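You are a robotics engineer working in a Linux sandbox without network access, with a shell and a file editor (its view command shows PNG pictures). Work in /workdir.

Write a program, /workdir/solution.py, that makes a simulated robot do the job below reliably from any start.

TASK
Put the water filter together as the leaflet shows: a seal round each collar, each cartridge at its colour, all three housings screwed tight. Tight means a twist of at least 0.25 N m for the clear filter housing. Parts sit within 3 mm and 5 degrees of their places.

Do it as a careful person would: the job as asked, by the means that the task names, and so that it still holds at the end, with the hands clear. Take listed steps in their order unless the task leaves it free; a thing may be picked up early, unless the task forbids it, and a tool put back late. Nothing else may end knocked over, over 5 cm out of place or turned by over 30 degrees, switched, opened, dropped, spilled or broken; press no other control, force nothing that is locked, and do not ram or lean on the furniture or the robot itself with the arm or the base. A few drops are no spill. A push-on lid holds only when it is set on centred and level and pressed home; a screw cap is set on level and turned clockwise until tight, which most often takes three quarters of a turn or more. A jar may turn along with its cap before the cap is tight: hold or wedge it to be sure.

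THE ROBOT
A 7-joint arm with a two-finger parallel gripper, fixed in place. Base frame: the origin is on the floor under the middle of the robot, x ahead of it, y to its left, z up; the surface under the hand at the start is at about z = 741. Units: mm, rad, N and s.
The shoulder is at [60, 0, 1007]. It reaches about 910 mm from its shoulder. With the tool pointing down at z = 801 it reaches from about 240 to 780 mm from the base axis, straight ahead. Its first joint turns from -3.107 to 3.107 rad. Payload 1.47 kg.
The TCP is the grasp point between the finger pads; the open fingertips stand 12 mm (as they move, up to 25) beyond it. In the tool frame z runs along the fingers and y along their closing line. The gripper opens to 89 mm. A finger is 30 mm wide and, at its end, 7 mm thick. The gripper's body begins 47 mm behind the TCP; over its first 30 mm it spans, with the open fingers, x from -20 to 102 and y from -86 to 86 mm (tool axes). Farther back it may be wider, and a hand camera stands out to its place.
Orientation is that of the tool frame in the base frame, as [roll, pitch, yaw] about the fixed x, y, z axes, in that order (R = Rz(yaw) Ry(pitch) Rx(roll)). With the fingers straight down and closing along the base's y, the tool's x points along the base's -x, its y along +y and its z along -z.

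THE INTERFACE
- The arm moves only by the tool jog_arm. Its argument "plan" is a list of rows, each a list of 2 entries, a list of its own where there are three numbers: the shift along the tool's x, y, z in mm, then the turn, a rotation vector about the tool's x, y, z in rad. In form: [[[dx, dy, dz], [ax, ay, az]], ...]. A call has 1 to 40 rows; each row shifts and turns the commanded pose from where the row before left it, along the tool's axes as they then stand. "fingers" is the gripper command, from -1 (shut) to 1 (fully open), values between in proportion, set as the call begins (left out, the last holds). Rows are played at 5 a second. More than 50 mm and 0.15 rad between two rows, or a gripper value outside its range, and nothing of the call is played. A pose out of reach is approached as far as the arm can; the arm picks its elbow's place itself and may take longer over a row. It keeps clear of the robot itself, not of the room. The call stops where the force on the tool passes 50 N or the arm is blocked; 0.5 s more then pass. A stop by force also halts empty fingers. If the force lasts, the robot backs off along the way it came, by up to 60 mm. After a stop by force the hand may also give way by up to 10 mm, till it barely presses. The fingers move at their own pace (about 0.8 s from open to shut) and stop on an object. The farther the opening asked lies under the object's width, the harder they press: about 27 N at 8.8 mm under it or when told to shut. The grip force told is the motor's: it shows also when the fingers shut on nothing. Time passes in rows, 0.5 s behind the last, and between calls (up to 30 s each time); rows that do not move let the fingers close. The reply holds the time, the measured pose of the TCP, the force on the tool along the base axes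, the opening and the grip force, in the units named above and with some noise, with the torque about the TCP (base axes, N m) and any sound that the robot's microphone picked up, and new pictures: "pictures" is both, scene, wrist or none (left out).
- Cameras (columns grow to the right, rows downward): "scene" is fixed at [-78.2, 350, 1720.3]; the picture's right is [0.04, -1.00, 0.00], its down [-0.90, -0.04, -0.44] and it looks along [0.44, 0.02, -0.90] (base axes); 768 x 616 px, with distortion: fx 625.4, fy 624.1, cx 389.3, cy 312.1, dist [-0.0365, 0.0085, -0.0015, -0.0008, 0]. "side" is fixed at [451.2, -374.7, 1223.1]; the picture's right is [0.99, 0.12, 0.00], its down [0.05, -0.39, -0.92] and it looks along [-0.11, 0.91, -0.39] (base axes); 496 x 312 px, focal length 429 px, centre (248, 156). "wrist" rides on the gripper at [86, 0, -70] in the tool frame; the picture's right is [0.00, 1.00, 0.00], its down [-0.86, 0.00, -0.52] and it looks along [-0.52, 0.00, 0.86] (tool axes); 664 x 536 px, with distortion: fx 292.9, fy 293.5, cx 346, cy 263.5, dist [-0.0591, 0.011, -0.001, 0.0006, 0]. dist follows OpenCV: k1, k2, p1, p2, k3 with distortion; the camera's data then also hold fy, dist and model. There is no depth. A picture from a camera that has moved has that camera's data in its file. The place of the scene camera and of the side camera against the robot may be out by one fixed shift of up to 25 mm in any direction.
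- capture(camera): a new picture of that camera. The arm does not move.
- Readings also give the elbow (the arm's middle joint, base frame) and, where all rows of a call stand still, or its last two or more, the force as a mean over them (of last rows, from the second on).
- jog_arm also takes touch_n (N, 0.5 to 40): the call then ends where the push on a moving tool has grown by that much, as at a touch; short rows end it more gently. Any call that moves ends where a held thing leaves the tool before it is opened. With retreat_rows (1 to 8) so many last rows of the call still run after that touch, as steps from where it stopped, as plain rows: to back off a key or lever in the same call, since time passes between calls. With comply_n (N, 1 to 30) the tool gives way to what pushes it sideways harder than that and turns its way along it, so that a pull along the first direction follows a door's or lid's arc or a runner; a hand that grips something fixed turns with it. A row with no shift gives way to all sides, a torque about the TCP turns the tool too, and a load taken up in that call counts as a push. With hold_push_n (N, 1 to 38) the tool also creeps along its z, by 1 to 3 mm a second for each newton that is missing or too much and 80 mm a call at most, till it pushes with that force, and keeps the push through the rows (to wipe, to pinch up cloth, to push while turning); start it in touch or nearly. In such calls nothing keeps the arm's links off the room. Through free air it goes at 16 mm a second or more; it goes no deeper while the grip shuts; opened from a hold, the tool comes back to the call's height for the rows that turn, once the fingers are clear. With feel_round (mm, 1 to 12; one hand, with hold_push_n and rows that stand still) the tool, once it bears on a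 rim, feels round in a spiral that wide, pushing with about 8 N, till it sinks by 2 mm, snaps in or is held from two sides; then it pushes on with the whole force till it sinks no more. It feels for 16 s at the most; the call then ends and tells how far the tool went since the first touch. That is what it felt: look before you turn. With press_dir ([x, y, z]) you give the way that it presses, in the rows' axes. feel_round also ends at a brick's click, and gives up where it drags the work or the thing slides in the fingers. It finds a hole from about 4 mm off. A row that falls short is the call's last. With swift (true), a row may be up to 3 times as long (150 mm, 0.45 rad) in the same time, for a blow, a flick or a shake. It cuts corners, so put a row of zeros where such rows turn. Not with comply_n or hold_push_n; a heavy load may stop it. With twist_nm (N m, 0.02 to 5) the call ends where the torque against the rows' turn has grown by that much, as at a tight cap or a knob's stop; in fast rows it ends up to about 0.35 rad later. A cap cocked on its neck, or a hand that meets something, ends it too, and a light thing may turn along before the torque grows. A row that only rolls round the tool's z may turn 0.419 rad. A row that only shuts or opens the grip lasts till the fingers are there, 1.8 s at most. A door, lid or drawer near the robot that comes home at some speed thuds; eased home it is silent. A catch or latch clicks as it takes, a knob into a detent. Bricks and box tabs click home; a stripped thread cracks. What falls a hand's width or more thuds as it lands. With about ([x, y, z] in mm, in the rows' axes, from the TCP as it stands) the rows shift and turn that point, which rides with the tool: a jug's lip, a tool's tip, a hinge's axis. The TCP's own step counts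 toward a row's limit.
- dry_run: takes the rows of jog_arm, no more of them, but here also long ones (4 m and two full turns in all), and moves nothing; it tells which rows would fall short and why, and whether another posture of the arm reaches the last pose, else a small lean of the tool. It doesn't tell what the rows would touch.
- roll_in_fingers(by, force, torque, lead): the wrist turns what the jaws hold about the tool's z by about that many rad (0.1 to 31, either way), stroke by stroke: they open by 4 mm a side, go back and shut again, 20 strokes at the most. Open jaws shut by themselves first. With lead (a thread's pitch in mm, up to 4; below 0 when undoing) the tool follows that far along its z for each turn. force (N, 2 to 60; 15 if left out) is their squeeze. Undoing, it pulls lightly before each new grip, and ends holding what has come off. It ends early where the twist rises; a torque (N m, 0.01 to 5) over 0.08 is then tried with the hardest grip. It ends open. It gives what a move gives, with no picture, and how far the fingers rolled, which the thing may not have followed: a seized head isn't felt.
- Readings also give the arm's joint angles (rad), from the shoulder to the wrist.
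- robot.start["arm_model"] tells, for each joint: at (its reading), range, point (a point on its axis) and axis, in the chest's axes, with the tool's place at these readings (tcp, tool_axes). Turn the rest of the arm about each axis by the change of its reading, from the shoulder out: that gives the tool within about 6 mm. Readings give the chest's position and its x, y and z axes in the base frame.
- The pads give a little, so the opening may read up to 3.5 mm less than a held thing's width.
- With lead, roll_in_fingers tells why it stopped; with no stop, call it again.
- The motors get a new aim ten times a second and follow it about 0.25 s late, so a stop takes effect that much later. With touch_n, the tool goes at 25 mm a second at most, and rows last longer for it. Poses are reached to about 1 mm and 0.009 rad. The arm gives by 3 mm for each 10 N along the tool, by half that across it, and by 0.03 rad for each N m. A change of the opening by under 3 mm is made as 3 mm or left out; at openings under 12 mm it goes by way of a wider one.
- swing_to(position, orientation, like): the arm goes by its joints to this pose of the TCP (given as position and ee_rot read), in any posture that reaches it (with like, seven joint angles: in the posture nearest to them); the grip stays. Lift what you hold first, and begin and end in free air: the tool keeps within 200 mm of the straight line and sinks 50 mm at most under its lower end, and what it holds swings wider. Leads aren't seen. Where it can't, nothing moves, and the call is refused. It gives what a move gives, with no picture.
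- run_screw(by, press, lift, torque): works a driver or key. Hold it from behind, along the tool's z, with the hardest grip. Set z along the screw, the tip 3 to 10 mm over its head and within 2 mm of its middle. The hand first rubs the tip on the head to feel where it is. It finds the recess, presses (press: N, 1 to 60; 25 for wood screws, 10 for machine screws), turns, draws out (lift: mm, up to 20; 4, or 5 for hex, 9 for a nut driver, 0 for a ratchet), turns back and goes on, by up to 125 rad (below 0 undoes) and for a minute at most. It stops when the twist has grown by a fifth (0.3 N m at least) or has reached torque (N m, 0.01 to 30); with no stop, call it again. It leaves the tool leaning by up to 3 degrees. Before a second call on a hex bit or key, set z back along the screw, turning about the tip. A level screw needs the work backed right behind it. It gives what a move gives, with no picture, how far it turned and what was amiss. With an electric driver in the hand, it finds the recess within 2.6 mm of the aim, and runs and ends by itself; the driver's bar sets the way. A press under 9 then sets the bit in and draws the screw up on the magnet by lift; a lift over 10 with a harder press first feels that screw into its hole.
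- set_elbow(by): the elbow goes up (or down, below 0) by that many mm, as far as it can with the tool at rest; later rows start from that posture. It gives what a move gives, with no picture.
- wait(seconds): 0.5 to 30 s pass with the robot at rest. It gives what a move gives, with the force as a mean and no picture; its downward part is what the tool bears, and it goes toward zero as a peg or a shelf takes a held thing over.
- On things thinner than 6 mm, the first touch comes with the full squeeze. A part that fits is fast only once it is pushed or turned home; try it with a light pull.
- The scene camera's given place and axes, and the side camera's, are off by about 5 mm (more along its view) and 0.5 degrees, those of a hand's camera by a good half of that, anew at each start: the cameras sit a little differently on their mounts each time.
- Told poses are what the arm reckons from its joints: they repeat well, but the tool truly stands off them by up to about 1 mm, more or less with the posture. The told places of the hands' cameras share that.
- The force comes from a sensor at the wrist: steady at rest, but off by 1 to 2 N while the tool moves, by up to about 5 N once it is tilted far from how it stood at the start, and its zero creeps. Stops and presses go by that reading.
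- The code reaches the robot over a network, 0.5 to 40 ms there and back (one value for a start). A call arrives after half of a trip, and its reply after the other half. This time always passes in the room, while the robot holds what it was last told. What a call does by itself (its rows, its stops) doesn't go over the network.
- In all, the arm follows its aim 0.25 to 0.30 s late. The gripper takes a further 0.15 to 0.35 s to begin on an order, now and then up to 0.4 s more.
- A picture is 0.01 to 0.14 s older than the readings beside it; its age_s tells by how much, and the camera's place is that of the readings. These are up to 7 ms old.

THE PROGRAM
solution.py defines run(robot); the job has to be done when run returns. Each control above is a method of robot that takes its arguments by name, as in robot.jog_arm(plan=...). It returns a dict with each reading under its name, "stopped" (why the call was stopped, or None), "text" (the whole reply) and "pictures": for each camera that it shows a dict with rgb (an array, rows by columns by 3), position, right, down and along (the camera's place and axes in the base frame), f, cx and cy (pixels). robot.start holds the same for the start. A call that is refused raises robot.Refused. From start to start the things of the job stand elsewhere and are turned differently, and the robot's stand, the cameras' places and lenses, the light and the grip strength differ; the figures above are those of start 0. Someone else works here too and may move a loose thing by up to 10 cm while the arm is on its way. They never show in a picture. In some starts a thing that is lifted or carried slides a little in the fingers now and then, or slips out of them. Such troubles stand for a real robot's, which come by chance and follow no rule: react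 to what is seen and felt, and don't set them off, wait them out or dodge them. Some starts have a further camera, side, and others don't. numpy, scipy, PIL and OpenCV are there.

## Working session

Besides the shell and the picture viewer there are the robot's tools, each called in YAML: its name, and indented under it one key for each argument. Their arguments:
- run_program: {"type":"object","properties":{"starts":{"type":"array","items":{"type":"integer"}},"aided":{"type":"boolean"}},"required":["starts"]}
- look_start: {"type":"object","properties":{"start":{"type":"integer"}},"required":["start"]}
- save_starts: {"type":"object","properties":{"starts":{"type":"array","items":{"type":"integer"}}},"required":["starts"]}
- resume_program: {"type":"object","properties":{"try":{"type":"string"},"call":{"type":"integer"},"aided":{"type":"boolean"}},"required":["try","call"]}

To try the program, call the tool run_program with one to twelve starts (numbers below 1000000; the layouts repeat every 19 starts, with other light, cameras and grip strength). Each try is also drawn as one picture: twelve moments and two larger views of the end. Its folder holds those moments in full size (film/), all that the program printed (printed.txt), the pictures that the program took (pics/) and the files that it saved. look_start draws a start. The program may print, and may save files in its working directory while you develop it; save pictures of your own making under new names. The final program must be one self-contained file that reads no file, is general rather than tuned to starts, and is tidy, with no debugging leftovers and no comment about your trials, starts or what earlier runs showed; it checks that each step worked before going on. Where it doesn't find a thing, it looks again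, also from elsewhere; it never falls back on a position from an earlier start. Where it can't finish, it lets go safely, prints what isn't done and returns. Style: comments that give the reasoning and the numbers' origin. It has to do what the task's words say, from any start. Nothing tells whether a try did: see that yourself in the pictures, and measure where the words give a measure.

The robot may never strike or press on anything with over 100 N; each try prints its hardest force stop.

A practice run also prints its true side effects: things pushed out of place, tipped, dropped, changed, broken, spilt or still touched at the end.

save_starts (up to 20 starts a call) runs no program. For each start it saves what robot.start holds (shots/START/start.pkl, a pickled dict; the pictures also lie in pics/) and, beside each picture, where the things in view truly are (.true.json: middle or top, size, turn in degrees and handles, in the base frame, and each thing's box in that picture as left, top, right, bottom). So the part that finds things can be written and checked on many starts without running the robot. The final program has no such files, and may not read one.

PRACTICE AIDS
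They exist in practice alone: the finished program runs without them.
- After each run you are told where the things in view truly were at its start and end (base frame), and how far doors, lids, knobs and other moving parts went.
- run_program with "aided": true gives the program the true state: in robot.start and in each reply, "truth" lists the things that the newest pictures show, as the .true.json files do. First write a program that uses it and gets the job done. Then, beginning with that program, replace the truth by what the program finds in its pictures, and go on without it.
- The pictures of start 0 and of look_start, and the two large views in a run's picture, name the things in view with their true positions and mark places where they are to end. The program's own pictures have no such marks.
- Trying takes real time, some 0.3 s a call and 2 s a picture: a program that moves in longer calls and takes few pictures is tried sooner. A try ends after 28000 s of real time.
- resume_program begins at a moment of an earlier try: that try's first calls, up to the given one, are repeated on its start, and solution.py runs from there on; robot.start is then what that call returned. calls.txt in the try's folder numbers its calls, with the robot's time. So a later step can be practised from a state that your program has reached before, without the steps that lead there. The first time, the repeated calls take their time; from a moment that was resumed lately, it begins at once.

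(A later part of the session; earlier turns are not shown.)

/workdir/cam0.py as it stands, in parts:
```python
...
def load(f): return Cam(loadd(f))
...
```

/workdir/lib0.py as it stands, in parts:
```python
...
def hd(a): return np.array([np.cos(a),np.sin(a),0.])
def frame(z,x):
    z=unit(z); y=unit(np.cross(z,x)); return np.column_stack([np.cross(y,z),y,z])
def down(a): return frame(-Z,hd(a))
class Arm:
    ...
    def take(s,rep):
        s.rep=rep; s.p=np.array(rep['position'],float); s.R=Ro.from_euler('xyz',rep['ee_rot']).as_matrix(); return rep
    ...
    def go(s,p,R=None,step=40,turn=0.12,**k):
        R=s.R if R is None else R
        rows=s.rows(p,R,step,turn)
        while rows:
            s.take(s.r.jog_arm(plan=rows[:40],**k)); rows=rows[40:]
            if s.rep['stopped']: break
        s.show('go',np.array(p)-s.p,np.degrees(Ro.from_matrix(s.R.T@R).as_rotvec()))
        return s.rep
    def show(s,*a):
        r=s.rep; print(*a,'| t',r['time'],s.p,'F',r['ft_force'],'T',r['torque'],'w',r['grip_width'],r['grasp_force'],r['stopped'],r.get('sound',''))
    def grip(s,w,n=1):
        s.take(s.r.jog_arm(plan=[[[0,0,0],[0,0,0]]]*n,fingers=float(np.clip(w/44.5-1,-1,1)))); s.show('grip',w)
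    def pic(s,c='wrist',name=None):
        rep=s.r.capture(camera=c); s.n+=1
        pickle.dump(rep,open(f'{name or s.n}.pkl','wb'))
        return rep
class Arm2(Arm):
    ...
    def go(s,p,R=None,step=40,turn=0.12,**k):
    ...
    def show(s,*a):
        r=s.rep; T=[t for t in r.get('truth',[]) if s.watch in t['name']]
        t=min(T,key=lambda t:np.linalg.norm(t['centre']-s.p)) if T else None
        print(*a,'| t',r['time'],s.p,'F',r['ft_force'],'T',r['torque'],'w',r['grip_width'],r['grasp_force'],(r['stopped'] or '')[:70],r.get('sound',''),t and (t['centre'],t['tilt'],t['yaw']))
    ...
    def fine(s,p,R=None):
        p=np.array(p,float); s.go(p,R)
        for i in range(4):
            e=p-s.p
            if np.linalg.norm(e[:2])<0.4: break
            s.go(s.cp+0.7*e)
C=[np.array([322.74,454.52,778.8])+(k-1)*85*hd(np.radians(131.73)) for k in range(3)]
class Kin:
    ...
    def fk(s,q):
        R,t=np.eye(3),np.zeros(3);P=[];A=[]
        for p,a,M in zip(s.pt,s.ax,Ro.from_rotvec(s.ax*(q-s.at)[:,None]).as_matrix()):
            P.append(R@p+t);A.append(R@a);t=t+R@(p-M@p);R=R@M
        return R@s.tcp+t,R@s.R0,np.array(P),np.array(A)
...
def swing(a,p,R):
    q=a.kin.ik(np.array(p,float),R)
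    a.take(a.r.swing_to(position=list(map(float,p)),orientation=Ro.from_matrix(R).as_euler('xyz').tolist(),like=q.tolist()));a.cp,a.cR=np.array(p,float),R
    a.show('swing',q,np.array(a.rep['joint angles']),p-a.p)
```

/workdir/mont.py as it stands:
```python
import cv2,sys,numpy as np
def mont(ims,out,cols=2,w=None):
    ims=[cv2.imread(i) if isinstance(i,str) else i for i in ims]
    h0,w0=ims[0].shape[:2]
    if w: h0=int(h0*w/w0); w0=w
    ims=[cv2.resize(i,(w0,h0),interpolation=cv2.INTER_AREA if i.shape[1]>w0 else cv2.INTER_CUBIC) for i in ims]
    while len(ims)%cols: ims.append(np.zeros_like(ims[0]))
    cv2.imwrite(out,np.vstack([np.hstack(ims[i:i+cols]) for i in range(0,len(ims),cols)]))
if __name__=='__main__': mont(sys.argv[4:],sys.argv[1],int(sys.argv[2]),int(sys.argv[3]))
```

View /workdir/v/a.png

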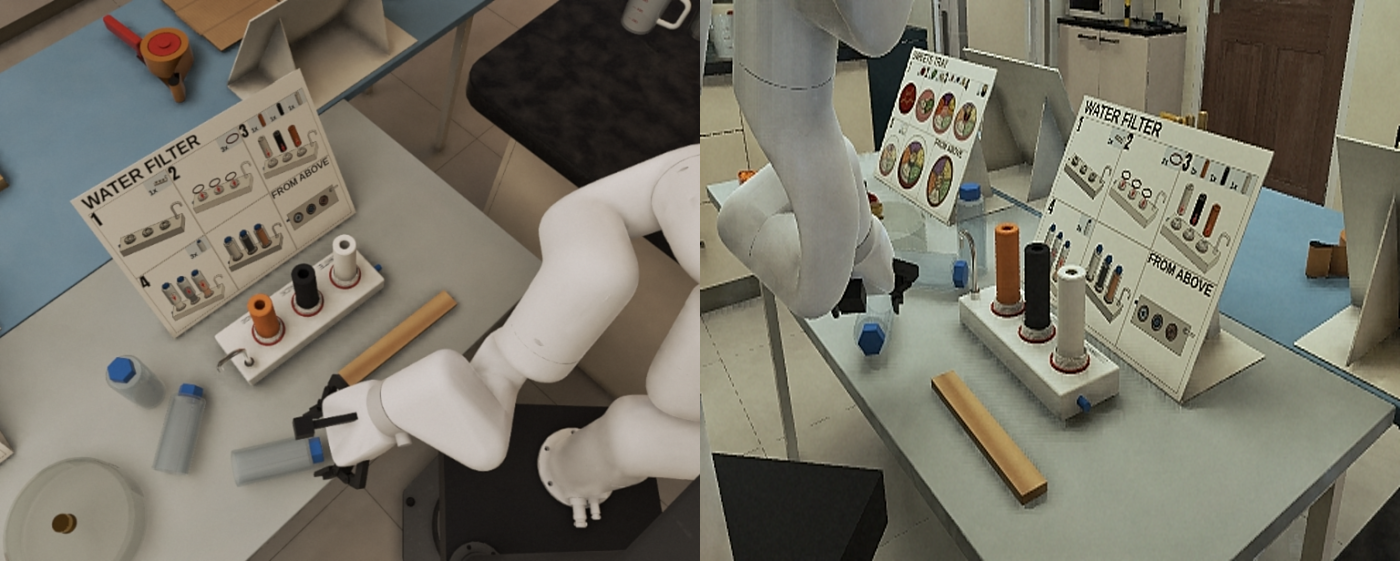

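```bash
cd /workdir; cat > k1.py <<'E'
from lib0 import *
import re
st=pickle.load(open('shots/0/start.pkl','rb'));k=Kin(st)
def follow(q,p,R,n=30,W=np.ones(7)):
    t0,M0,_,_=k.fk(q);w=Ro.from_matrix(R@M0.T).as_rotvec()
    for f in list(np.linspace(0,1,n))+[1,1]:
        t,M,P,A=k.fk(q)
        e=np.r_[(t0+(p-t0)*f-t)/300,Ro.from_matrix(Ro.from_rotvec(w*f).as_matrix()@M0@M.T).as_rotvec()]
        J=np.c_[np.cross(A,t-P)/300,A].T*W
        q=q+W*(J.T@np.linalg.solve(J@J.T+1e-5*np.eye(6),e))
    return q
Q=[np.array(st['joint angles'])]+[np.array(eval(re.findall(r'\[[^\]]*\]',l)[-1])) for l in open('runs/007_start0/printed.txt') if l.strip()]
pairs=list(zip(Q,Q[1:]))+[(np.array([1.94,-0.41,-0.38,2.7,0.28,0.16,-0.56]),np.array([2.939, -0.442, -1.47, 2.934, 0.305, -0.412, -0.824])),(np.array([2.939, -0.442, -1.47, 2.934, 0.305, -0.412, -0.824]),np.array([3.056, -0.412, -1.614, 2.916, 0.182, -0.435, -0.721]))]
for a,b in pairs:
    p,R,P,A=k.fk(b); print(follow(a,p,R),b,P[3],P[4])
E
python3 k1.py
```

```text
[ 0.84  0.57  0.33  1.15 -0.15  1.81 -3.06] [ 0.83  0.57  0.35  1.15 -0.16  1.81 -3.05] [ 182.4   159.54 1226.42] [ 338.52  472.37 1259.52]
[ 0.83  0.62  0.3   0.96 -0.07  1.85 -2.77] [ 0.82  0.62  0.31  0.96 -0.08  1.85 -2.77] [ 191.78  166.02 1215.92] [ 365.87  459.96 1297.24]
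[ 0.77  0.37  0.31  1.6  -0.11  1.21 -2.76] [ 0.76  0.37  0.32  1.6  -0.12  1.21 -2.76] [ 160.13  117.15 1261.66] [ 325.04  422.05 1205.39]
[ 0.74  0.11  0.35  2.   -0.04  1.04 -2.75] [ 0.73  0.11  0.36  2.   -0.04  1.04 -2.75] [ 108.55   67.88 1292.77] [ 261.1   365.11 1184.57]
[ 0.73 -0.1   0.36  2.    0.04  1.24 -2.78] [ 0.72 -0.1   0.37  2.    0.04  1.24 -2.78] [  62.09   27.15 1303.49] [ 223.97  336.03 1262.12]
[ 0.66  0.28  0.26  1.49  0.2   1.47 -1.92] [ 0.7   0.28  0.21  1.49  0.21  1.48 -1.93] [ 152.66   92.41 1274.36] [ 371.31  366.99 1285.28]
[ 0.79  0.25  0.19  1.76 -0.03  1.15 -1.83] [ 0.78  0.25  0.2   1.76 -0.03  1.15 -1.82] [ 139.03   92.98 1278.52] [ 328.36  379.33 1204.49]
[ 0.88  0.21  0.26  1.87 -0.06  1.07 -1.65] [ 0.87  0.21  0.27  1.87 -0.06  1.07 -1.64] [ 120.31   93.81 1283.  ] [ 256.94  402.03 1184.72]
[ 0.92  0.15  0.31  1.73 -0.04  1.27 -1.57] [ 0.92  0.15  0.32  1.73 -0.04  1.27 -1.56] [ 103.84   84.14 1289.17] [ 219.16  414.75 1262.21]
[ 0.76 -0.07  0.16  1.97  0.25  1.06 -0.95] [ 0.74 -0.07  0.18  1.97  0.25  1.06 -0.95] [  77.34   28.48 1302.86] [ 289.34  305.94 1265.52]
[ 0.78  0.09  0.21  1.97 -0.01  1.07 -0.76] [ 0.77  0.09  0.22  1.97 -0.01  1.07 -0.76] [ 107.31   62.36 1294.23] [ 290.32  347.7  1202.52]
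[ 0.87  0.33  0.26  1.72 -0.09  1.1  -0.61] [ 0.92  0.32  0.2   1.72 -0.07  1.1  -0.62] [ 137.61  118.87 1268.63] [ 284.46  426.58 1184.52]
[ 0.98  0.43  0.22  1.35 -0.09  1.37 -0.57] [ 0.98  0.43  0.23  1.35 -0.09  1.37 -0.56] [ 144.81  146.31 1251.94] [ 279.01  470.7  1261.07]
[ 0.95 -0.14  0.16  2.06 -0.11  0.96  0.44] [ 0.93 -0.14  0.17  2.06 -0.1   0.96  0.44] [  59.51   14.47 1304.39] [ 217.96  324.52 1258.7 ]
[ 0.93  0.06  0.16  2.01 -0.02  1.06  0.38] [ 0.92  0.06  0.17  2.   -0.02  1.06  0.38] [  94.75   59.95 1296.53] [ 251.46  359.98 1202.99]
[ 0.9   0.35  0.15  1.68 -0.06  1.11  0.35] [ 0.9   0.35  0.15  1.68 -0.06  1.11  0.35] [ 146.03  120.98 1265.  ] [ 314.86  418.18 1184.43]
[ 0.9   0.49  0.14  1.25 -0.07  1.4   0.33] [ 0.9   0.49  0.15  1.25 -0.07  1.4   0.33] [ 167.7   148.49 1241.39] [ 348.85  448.65 1261.71]
[ 0.58  0.12  0.34  1.85  0.36  1.12 -1.51] [ 0.56  0.12  0.36  1.85  0.36  1.12 -1.51] [ 121.26   60.68 1291.94] [ 327.99  337.93 1230.94]
[ 0.67  0.57  0.51  1.19 -0.12  1.78 -2.7 ] [ 0.69  0.56  0.47  1.19 -0.1   1.77 -2.72] [ 196.16  143.31 1229.5 ] [ 362.98  450.99 1258.3 ]
[ 0.73  0.86  0.42  1.16 -0.16  1.61 -2.74] [ 0.74  0.85  0.4   1.16 -0.14  1.61 -2.75] [ 232.03  185.49 1163.69] [ 399.06  488.6  1104.13]
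[ 0.65  0.37  0.44  1.92 -0.19  0.91 -2.68] [ 0.64  0.37  0.45  1.92 -0.19  0.91 -2.68] [ 167.72  108.14 1262.54] [ 300.86  393.99 1107.97]
[ 0.67  0.5   0.42  1.67 -0.23  1.03 -2.69] [ 0.67  0.5   0.43  1.67 -0.24  1.03 -2.69] [ 189.85  129.35 1241.51] [ 336.68  427.46 1127.95]
[ 2.94 -0.44 -1.47  2.93  0.29 -0.41 -0.81] [ 2.94 -0.44 -1.47  2.93  0.3  -0.41 -0.82] [ 188.52   26.73 1274.17] [ 71.07 199.6  991.95]
[ 3.06 -0.45 -1.58  2.91  0.3  -0.44 -0.83] [ 3.06 -0.41 -1.61  2.92  0.18 -0.43 -0.72] [ 183.37   41.87 1274.64] [ 76.12 203.66 981.99]
```

```bash
cd /workdir; cat lib0.py > solution.py; cat >> solution.py <<'E'
def run(robot):
    a=Arm2(robot);a.watch='housing';a.kin=Kin(robot.start)
    a.go(a.cp*[1,1,0]+[0,0,1020],fingers=0.8)
    ax=hd(np.radians(-75));th=np.radians(20)
    g=np.array([52,481,770.])+ax*22
    R=frame(-Z*np.cos(th)-ax*np.sin(th),-ax)
    p=g-R[:,2]*7
    swing(a,p+[0,0,200],R)
    a.take(robot.set_elbow(by=100));a.show('elbow',a.rep['joint angles'])
    a.go(p-R[:,2]*80)
    a.go(p,step=5,touch_n=5);a.grip(0,2);a.go(p+[0,0,150]);a.pic()
    if a.rep['grip_width']<20: return
    b=hd(np.radians(-170))
    R2=frame(-Z*np.sin(th)-b*np.cos(th),-Z)
    p2=np.array([70,490,741+69.5+22])-R2[:,2]*7
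    swing(a,p2+[0,0,80],R2);a.pic();a.pic('scene')
    a.go(p2+[0,0,10]);a.go(p2-[0,0,10],step=2,touch_n=3);a.grip(80,2);a.go(a.cp-R2[:,2]*60);a.go(a.cp+[0,0,120])
    r=np.array([70,490,880.])
    t=min([t for t in a.rep['truth'] if 'housing' in t['name']],key=lambda t:np.linalg.norm(t['centre']-r));print(t)
    r[:2]=t['centre'][:2]
    R=down(np.radians(t['yaw']%60-180))
    swing(a,r+[0,0,100],R)
    a.take(robot.set_elbow(by=100));a.show('elbow',a.rep['joint angles']);a.pic()
    a.fine(r+[0,0,8]);a.grip(0,2);a.pic();a.go(r+[0,0,180]);a.pic()
    c=C[0];R=down(np.radians(-150))
    swing(a,c+[0,0,280],R);a.fine(c+[0,0,268]);a.pic();print(a.rep['joint angles'])
    if a.rep['grip_width']<20: return
    a.go(c+[0,0,175],step=5,touch_n=4);a.fine(c+[0,0,172]);a.pic()
    a.go(c+[0,0,145],step=1.5,touch_n=5)
    for i in range(22):
        a.take(robot.jog_arm(plan=[[[0,0,0],[0,0,0.125]]]*2,hold_push_n=5,twist_nm=0.3));a.show('turn',i)
        if a.rep['stopped'] or abs(a.rep['torque'][2])>0.5: print(a.rep['stopped']);break
    a.pic()
    print(' '*1600)
E
```

```text
(no output)
```

resume_program:
  try: "008_start0"
  call: 106
  aided: true

```text
start 0: the program ran to its end; ended at 219 s after 61 calls; force stops 0; side effects: wf housing0 is still touched; picture: runs/013_start0/film.png
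truly, at the start (base frame, mm): water filter base middle [307.0, 471.0, 804.0], turned 132.0 degrees; red seal ring middle [216.0, 355.0, 755.0], turned -49.0 degrees; white filter cartridge middle [521.0, 290.0, 796.0], turned 131.0 degrees; red seal ring middle [272.0, 291.0, 755.0], turned -49.0 degrees; black filter cartridge middle [426.0, 170.0, 796.0], turned 50.0 degrees; red seal ring middle [329.0, 227.0, 755.0], turned -49.0 degrees; orange filter cartridge middle [612.0, 319.0, 796.0], turned 16.0 degrees; clear filter housing middle [52.0, 481.0, 770.0], turned -75.0 degrees; clear filter housing middle [93.0, 644.0, 770.0], turned -5.0 degrees; clear filter housing middle [156.0, 718.0, 811.0], turned -64.0 degrees; seal rest middle [272.0, 291.0, 747.0], turned -49.0 degrees; water filter leaflet middle [466.0, 598.0, 874.0], turned -48.0 degrees
truly, at the end (base frame, mm): water filter base middle [307.0, 471.0, 804.0], turned 132.0 degrees; red seal ring middle [265.0, 518.0, 781.0], turned -48.0 degrees; white filter cartridge middle [379.0, 391.0, 834.0], turned 124.0 degrees; red seal ring middle [322.0, 455.0, 781.0], turned -50.0 degrees; black filter cartridge middle [322.0, 455.0, 834.0], turned 60.0 degrees; red seal ring middle [378.0, 392.0, 781.0], turned -48.0 degrees; orange filter cartridge middle [266.0, 518.0, 834.0], turned 38.0 degrees; clear filter housing middle [379.0, 391.0, 858.0], turned -105.0 degrees; clear filter housing middle [93.0, 644.0, 770.0], turned -5.0 degrees; clear filter housing middle [156.0, 718.0, 811.0], turned -64.0 degrees; seal rest middle [273.0, 291.0, 747.0], turned -48.0 degrees; water filter leaflet middle [466.0, 598.0, 874.0], turned -48.0 degrees
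0, -5.0)
turn 15 | t 213.4 [379.5 390.7 935.1] F [-1.5, -2.5, 3.4] T [0.01, 0.05, 0.04] w 34.8 26.4   ([379.0, 391.0, 858.0], 0, -19.0)
turn 16 | t 214.3 [379.5 390.6 934.9] F [-1.8, -2.3, 3.1] T [-0.01, 0.06, 0.05] w 34.8 27.1   ([379.0, 391.0, 858.0], 0, -34.0)
turn 17 | t 215.3 [379.4 390.5 934.8] F [-1.6, -2.4, 3.4] T [0.01, 0.08, 0.04] w 34.8 26.2   ([379.0, 391.0, 858.0], 0, -48.0)
turn 18 | t 216.2 [379.4 390.5 934.7] F [-1.9, -2.3, 3.4] T [0.01, 0.07, 0.05] w 34.8 26.9   ([379.0, 391.0, 858.0], 0, -62.0)
turn 19 | t 217.2 [379.4 390.6 934.7] F [-1.8, -2.3, 3.5] T [0.0, 0.07, 0.05] w 34.8 27.1   ([379.0, 391.0, 858.0], 0, -77.0)
turn 20 | t 218.1 [379.3 390.6 934.6] F [-1.8, -2.1, 3.4] T [0.01, 0.08, 0.04] w 34.8 26.4   ([379.0, 391.0, 858.0], 0, -91.0)
turn 21 | t 219.1 [379.2 390.7 934.5] F [-3.7, -3.0, 3.9] T [0.02, 0.05, 0.04] w 34.8 26.8   ([379.0, 391.0, 858.0], 0, -105.0)
```

```bash
cd /workdir; d=$(ls -d runs/* | tail -1); head -n -1 $d/printed.txt;  tail -1 $d/calls.txt; python3 mont.py v/a.png 3 500 $(ls $d/pics/*.png | tail -n 9)
```

```text
go [-0.2 -0.2  0.2] [0. 0. 0.] | t 150.2 [ 264.4  519.7 1019.8] F [0.0, -0.3, 0.0] T [0.02, -0.01, 0.0] w 80.5 0.0   ([156.0, 718.0, 811.0], 0, -64.0)
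swing [ 1.54 -0.26  0.    2.4   0.16  0.68  0.31] [ 1.89 -0.28 -0.33  2.4   0.    0.67 -0.28] [ 0.11  0.64 -0.02] | t 153.3 [ 58.2 456.8 976.6] F [0.3, 0.3, 0.0] T [-0.05, 0.05, 0.02] w 80.5 0.0   ([52.0, 481.0, 770.0], 90, -75.0)
elbow [1.888, -0.279, -0.333, 2.403, 0.0, 0.668, -0.281] | t 154.2 [ 58.3 457.1 976.7] F [0.3, 0.3, -0.1] T [-0.05, 0.05, 0.02] w 80.5 0.1   ([52.0, 481.0, 770.0], 90, -75.0)
go [-0.   -0.09  0.45] [0.2  0.23 0.02] | t 155.5 [ 65.4 431.1 851.3] F [0.1, 0.2, 0.2] T [-0.06, 0.02, 0.01] w 80.5 0.0   ([52.0, 481.0, 770.0], 90, -75.0)
go [ 0.31 -0.86 -0.42] [0.18 0.12 0.08] | t 159.3 [ 58.  458.3 777. ] F [0.2, -0.1, 0.1] T [-0.02, 0.03, 0.0] w 80.5 0.1   ([52.0, 481.0, 770.0], 90, -75.0)
grip 0 | t 161.3 [ 58.8 457.3 777.1] F [0.6, -0.4, 0.3] T [0.0, 0.08, 0.02] w 57.5 26.3   ([52.0, 481.0, 770.0], 90, 15.0)
go [-0.39  0.54  0.88] [ 0.05  0.29 -0.19] | t 162.7 [ 58.7 456.9 925.7] F [0.3, 0.0, -0.9] T [-0.01, 0.02, -0.01] w 57.5 26.6   ([52.0, 481.0, 919.0], 90, 48.0)
swing [ 2.02  0.4   0.    2.   -1.13  1.49  0.01] [ 1.96  0.41  0.08  2.   -1.15  1.52 -0.69] [0.52 0.06 0.19] | t 165.3 [ 63.  488.8 914.7] F [0.9, 1.4, -0.9] T [-0.1, 0.08, -0.17] w 57.5 26.9   ([69.0, 490.0, 889.0], 0, -170.0)
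go [ 0.12 -0.84 -0.51] [-0.11  0.02 -0.14] | t 166.3 [ 63.4 489.7 845.4] F [0.9, 1.6, -0.3] T [-0.12, 0.16, -0.21] w 57.5 26.1   ([69.0, 491.0, 820.0], 0, -170.0)
go [ -0.48  -0.34 -11.21] [-0.19  0.13 -0.06] | t 168.2 [ 64.  489.2 836.1] F [1.1, 1.5, 0.6] T [-0.08, 0.13, -0.18] w 57.5 26.7 stopped in row 7: the force on the tool changed by as much as was aske  ([70.0, 490.0, 811.0], 0, -170.0)
grip 80 | t 169.8 [ 64.  489.2 836.1] F [1.1, 1.4, 0.6] T [-0.1, 0.12, -0.17] w 80.0 0.0   ([70.0, 490.0, 811.0], 0, -170.0)
go [-0.1  -0.33  0.32] [-0.07  0.13 -0.06] | t 171.5 [  8.1 479.4 856.3] F [1.2, 1.5, 0.6] T [-0.11, 0.14, -0.19] w 80.0 0.0   ([70.0, 490.0, 811.0], 0, -170.0)
go [-0.4   0.17  0.22] [-0.01  0.02 -0.04] | t 173.4 [  8.4 478.9 976.4] F [1.0, 1.6, 0.5] T [-0.12, 0.12, -0.21] w 80.0 0.2   ([70.0, 490.0, 811.0], 0, -170.0)
{'name': 'clear filter housing', 'centre': [70.0, 490.0, 811.0], 'size': [58.0, 58.0, 139.0], 'yaw': -170.0, 'tilt': 0, 'foot_top_z': [741.0, 880.0]}
swing [ 1.55  0.06  0.    1.93 -0.    1.15 -1.05] [ 1.08  0.07  0.48  1.93 -0.04  1.15 -1.74] [ 0.  -0.2  0.9] | t 175.4 [ 70.  490.2 979.1] F [0.1, -0.3, 0.0] T [0.04, 0.01, 0.0] w 80.0 0.0   ([70.0, 490.0, 811.0], 0, -170.0)
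elbow [1.084, 0.07, 0.482, 1.934, -0.038, 1.148, -1.737] | t 176.3 [ 69.8 490.2 979.1] F [0.0, -0.3, 0.0] T [0.04, 0.0, 0.0] w 80.0 0.0   ([70.0, 490.0, 811.0], 0, -170.0)
go [ 0.3 -0.8  0. ] [-0.09  0.06  0.  ] | t 177.5 [ 69.7 490.8 888. ] F [-0.1, -0.1, 0.6] T [0.01, -0.01, 0.0] w 80.0 0.0   ([70.0, 490.0, 811.0], 0, -170.0)
go [0.41 0.24 0.4 ] [-0.09  0.17  0.  ] | t 178.2 [ 69.8 489.2 887.6] F [0.1, -0.3, 0.1] T [0.04, 0.02, -0.01] w 80.0 0.0   ([70.0, 490.0, 811.0], 0, -170.0)
go [ 0.55 -0.1   0.78] [-0.09  0.17  0.  ] | t 179.0 [ 69.8 490.1 887.5] F [0.0, -0.3, 0.2] T [0.03, 0.0, 0.0] w 80.0 0.1   ([70.0, 490.0, 811.0], 0, -170.0)
grip 0 | t 180.9 [ 69.8 490.1 887.5] F [0.0, -0.4, 0.2] T [0.04, 0.0, 0.0] w 34.8 26.6   ([70.0, 490.0, 811.0], 0, -170.0)
go [0.4 0.2 0.6] [-0.09  0.06  0.  ] | t 182.7 [  69.6  489.8 1059.4] F [0.1, -0.3, -0.9] T [0.03, 0.02, -0.01] w 34.8 26.9   ([70.0, 490.0, 983.0], 0, -170.0)
swing [ 0.89  0.09  0.    1.67 -0.    1.38 -2.06] [ 0.35  0.1   0.56  1.68 -0.06  1.38 -2.74] [-0.38  0.29  0.5 ] | t 184.6 [ 379.7  390.8 1058.3] F [-0.2, -0.5, -1.1] T [0.04, -0.03, 0.0] w 34.8 27.3   ([380.0, 391.0, 981.0], 0, -150.0)
go [0.62 0.09 0.2 ] [-0.02  0.11 -0.11] | t 185.3 [ 378.7  391.  1046.6] F [0.1, -0.3, -0.9] T [0.02, 0.01, -0.01] w 34.8 27.0   ([379.0, 391.0, 970.0], 0, -150.0)
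go [0.15 0.05 0.84] [-0.02  0.11 -0.11] | t 186.1 [ 379.6  391.1 1046.1] F [0.1, -0.3, -0.9] T [0.03, 0.01, 0.0] w 34.8 26.7   ([380.0, 391.0, 969.0], 0, -150.0)
[0.353, 0.101, 0.564, 1.712, -0.056, 1.344, -2.737]
go [-0.58 -0.61 -0.2 ] [-0.02  0.11 -0.  ] | t 191.2 [379.9 391.7 954. ] F [0.0, -0.4, -0.9] T [0.05, 0.01, 0.0] w 34.8 27.2   ([380.0, 392.0, 877.0], 0, -150.0)
go [-0.68 -0.51 -0.6 ] [-0.02  0.11 -0.  ] | t 192.0 [380.  391.6 951.4] F [0.1, -0.6, -0.8] T [0.09, 0.02, 0.0] w 34.8 26.5   ([380.0, 392.0, 874.0], 0, -150.0)
go [-0.76  0.33 -0.02] [-0.02  0.11 -0.  ] | t 192.7 [379.6 390.4 950.4] F [0.1, -0.4, -1.2] T [0.05, 0.03, 0.0] w 34.8 27.3   ([380.0, 391.0, 874.0], 0, -150.0)
go [-0.96 -0.2  -0.34] [-0.02  0.11 -0.  ] | t 193.5 [379.6 391.4 951. ] F [0.0, -0.4, -1.0] T [0.06, 0.0, 0.0] w 34.8 26.7   ([380.0, 392.0, 874.0], 0, -150.0)
go [-0.05 -0.22  0.02] [-0.02  0.11 -0.  ] | t 194.3 [378.5 391.2 950.5] F [0.1, -0.4, -1.0] T [0.04, 0.02, 0.0] w 34.8 26.9   ([379.0, 391.0, 874.0], 0, -150.0)
go [-0.78 -0.3  -0.67] [-0.03  0.11 -0.11] | t 195.0 [379.8 391.2 951.4] F [0.1, -0.4, -1.0] T [0.05, 0.01, 0.0] w 34.8 27.2   ([380.0, 391.0, 874.0], 0, -150.0)
go [  0.52   0.39 -13.2 ] [ 0.02  0.29 -0.  ] | t 197.8 [378.8 390.7 937. ] F [-2.3, -1.5, -1.1] T [0.12, -0.1, -0.02] w 34.8 26.4 stopped in row 11: the force on the tool changed by as much as was ask  ([379.0, 391.0, 860.0], 0, -150.0)
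turn 0 | t 198.8 [378.8 390.8 936.9] F [-3.6, -3.0, 4.2] T [0.02, 0.06, 0.03] w 34.8 26.8   ([379.0, 391.0, 860.0], 0, -164.0)
turn 1 | t 199.8 [378.8 390.9 936.8] F [-3.7, -3.1, 4.3] T [0.04, 0.07, 0.04] w 34.8 26.1   ([379.0, 391.0, 860.0], 0, -179.0)
turn 2 | t 200.8 [378.8 391.  936.6] F [-3.2, -3.1, 4.1] T [0.02, 0.06, 0.04] w 34.8 26.9   ([379.0, 391.0, 860.0], 0, 167.0)
turn 3 | t 201.7 [378.9 391.1 936.5] F [-3.8, -2.6, 4.1] T [0.03, 0.04, 0.04] w 34.8 26.8   ([379.0, 391.0, 860.0], 0, 153.0)
turn 4 | t 202.7 [379.  391.4 936.5] F [-3.3, -3.1, 4.0] T [0.02, 0.03, 0.03] w 34.8 26.3   ([379.0, 391.0, 860.0], 0, 138.0)
turn 5 | t 203.6 [379.1 391.4 936.4] F [-3.4, -2.9, 3.9] T [0.02, 0.06, 0.03] w 34.8 26.9   ([379.0, 391.0, 860.0], 0, 124.0)
turn 6 | t 204.6 [379.2 391.4 936.2] F [-2.9, -2.3, 2.2] T [0.03, -0.01, 0.03] w 34.8 26.9   ([379.0, 391.0, 859.0], 0, 109.0)
turn 7 | t 205.5 [379.2 391.5 936.1] F [-1.3, -2.3, 3.5] T [-0.01, 0.06, 0.04] w 34.8 27.1   ([379.0, 391.0, 859.0], 0, 95.0)
turn 8 | t 206.5 [379.3 391.4 936. ] F [-1.7, -2.0, 3.4] T [0.02, 0.05, 0.04] w 34.8 26.6   ([379.0, 391.0, 859.0], 0, 81.0)
turn 9 | t 207.6 [379.3 391.2 936. ] F [-1.3, -2.2, 3.6] T [0.01, 0.06, 0.04] w 34.8 26.8   ([379.0, 391.0, 859.0], 0, 67.0)
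turn 10 | t 208.5 [379.4 391.2 935.9] F [-1.9, -1.8, 3.5] T [0.0, 0.06, 0.04] w 34.8 27.0   ([379.0, 391.0, 859.0], 0, 52.0)
turn 11 | t 209.5 [379.5 391.1 935.7] F [-1.5, -2.4, 3.6] T [0.03, 0.05, 0.04] w 34.8 27.2   ([379.0, 391.0, 859.0], 0, 38.0)
turn 12 | t 210.5 [379.5 391.1 935.6] F [-2.1, -2.0, 3.4] T [-0.01, 0.02, 0.03] w 34.8 26.9   ([379.0, 391.0, 859.0], 0, 24.0)
turn 13 | t 211.5 [379.5 391.  935.5] F [-1.5, -2.4, 3.3] T [0.0, 0.03, 0.04] w 34.8 26.0   ([379.0, 391.0, 859.0], 0, 9.0)
turn 14 | t 212.4 [379.6 390.8 935.2] F [-2.2, -2.8, 5.1] T [-0.02, 0.08, 0.04] w 34.8 27.1   ([379.0, 391.0, 858.0], 0, -5.0)
turn 15 | t 213.4 [379.5 390.7 935.1] F [-1.5, -2.5, 3.4] T [0.01, 0.05, 0.04] w 34.8 26.4   ([379.0, 391.0, 858.0], 0, -19.0)
turn 16 | t 214.3 [379.5 390.6 934.9] F [-1.8, -2.3, 3.1] T [-0.01, 0.06, 0.05] w 34.8 27.1   ([379.0, 391.0, 858.0], 0, -34.0)
turn 17 | t 215.3 [379.4 390.5 934.8] F [-1.6, -2.4, 3.4] T [0.01, 0.08, 0.04] w 34.8 26.2   ([379.0, 391.0, 858.0], 0, -48.0)
turn 18 | t 216.2 [379.4 390.5 934.7] F [-1.9, -2.3, 3.4] T [0.01, 0.07, 0.05] w 34.8 26.9   ([379.0, 391.0, 858.0], 0, -62.0)
turn 19 | t 217.2 [379.4 390.6 934.7] F [-1.8, -2.3, 3.5] T [0.0, 0.07, 0.05] w 34.8 27.1   ([379.0, 391.0, 858.0], 0, -77.0)
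turn 20 | t 218.1 [379.3 390.6 934.6] F [-1.8, -2.1, 3.4] T [0.01, 0.08, 0.04] w 34.8 26.4   ([379.0, 391.0, 858.0], 0, -91.0)
turn 21 | t 219.1 [379.2 390.7 934.5] F [-3.7, -3.0, 3.9] T [0.02, 0.05, 0.04] w 34.8 26.8   ([379.0, 391.0, 858.0], 0, -105.0)
167 219.1 s capture
```

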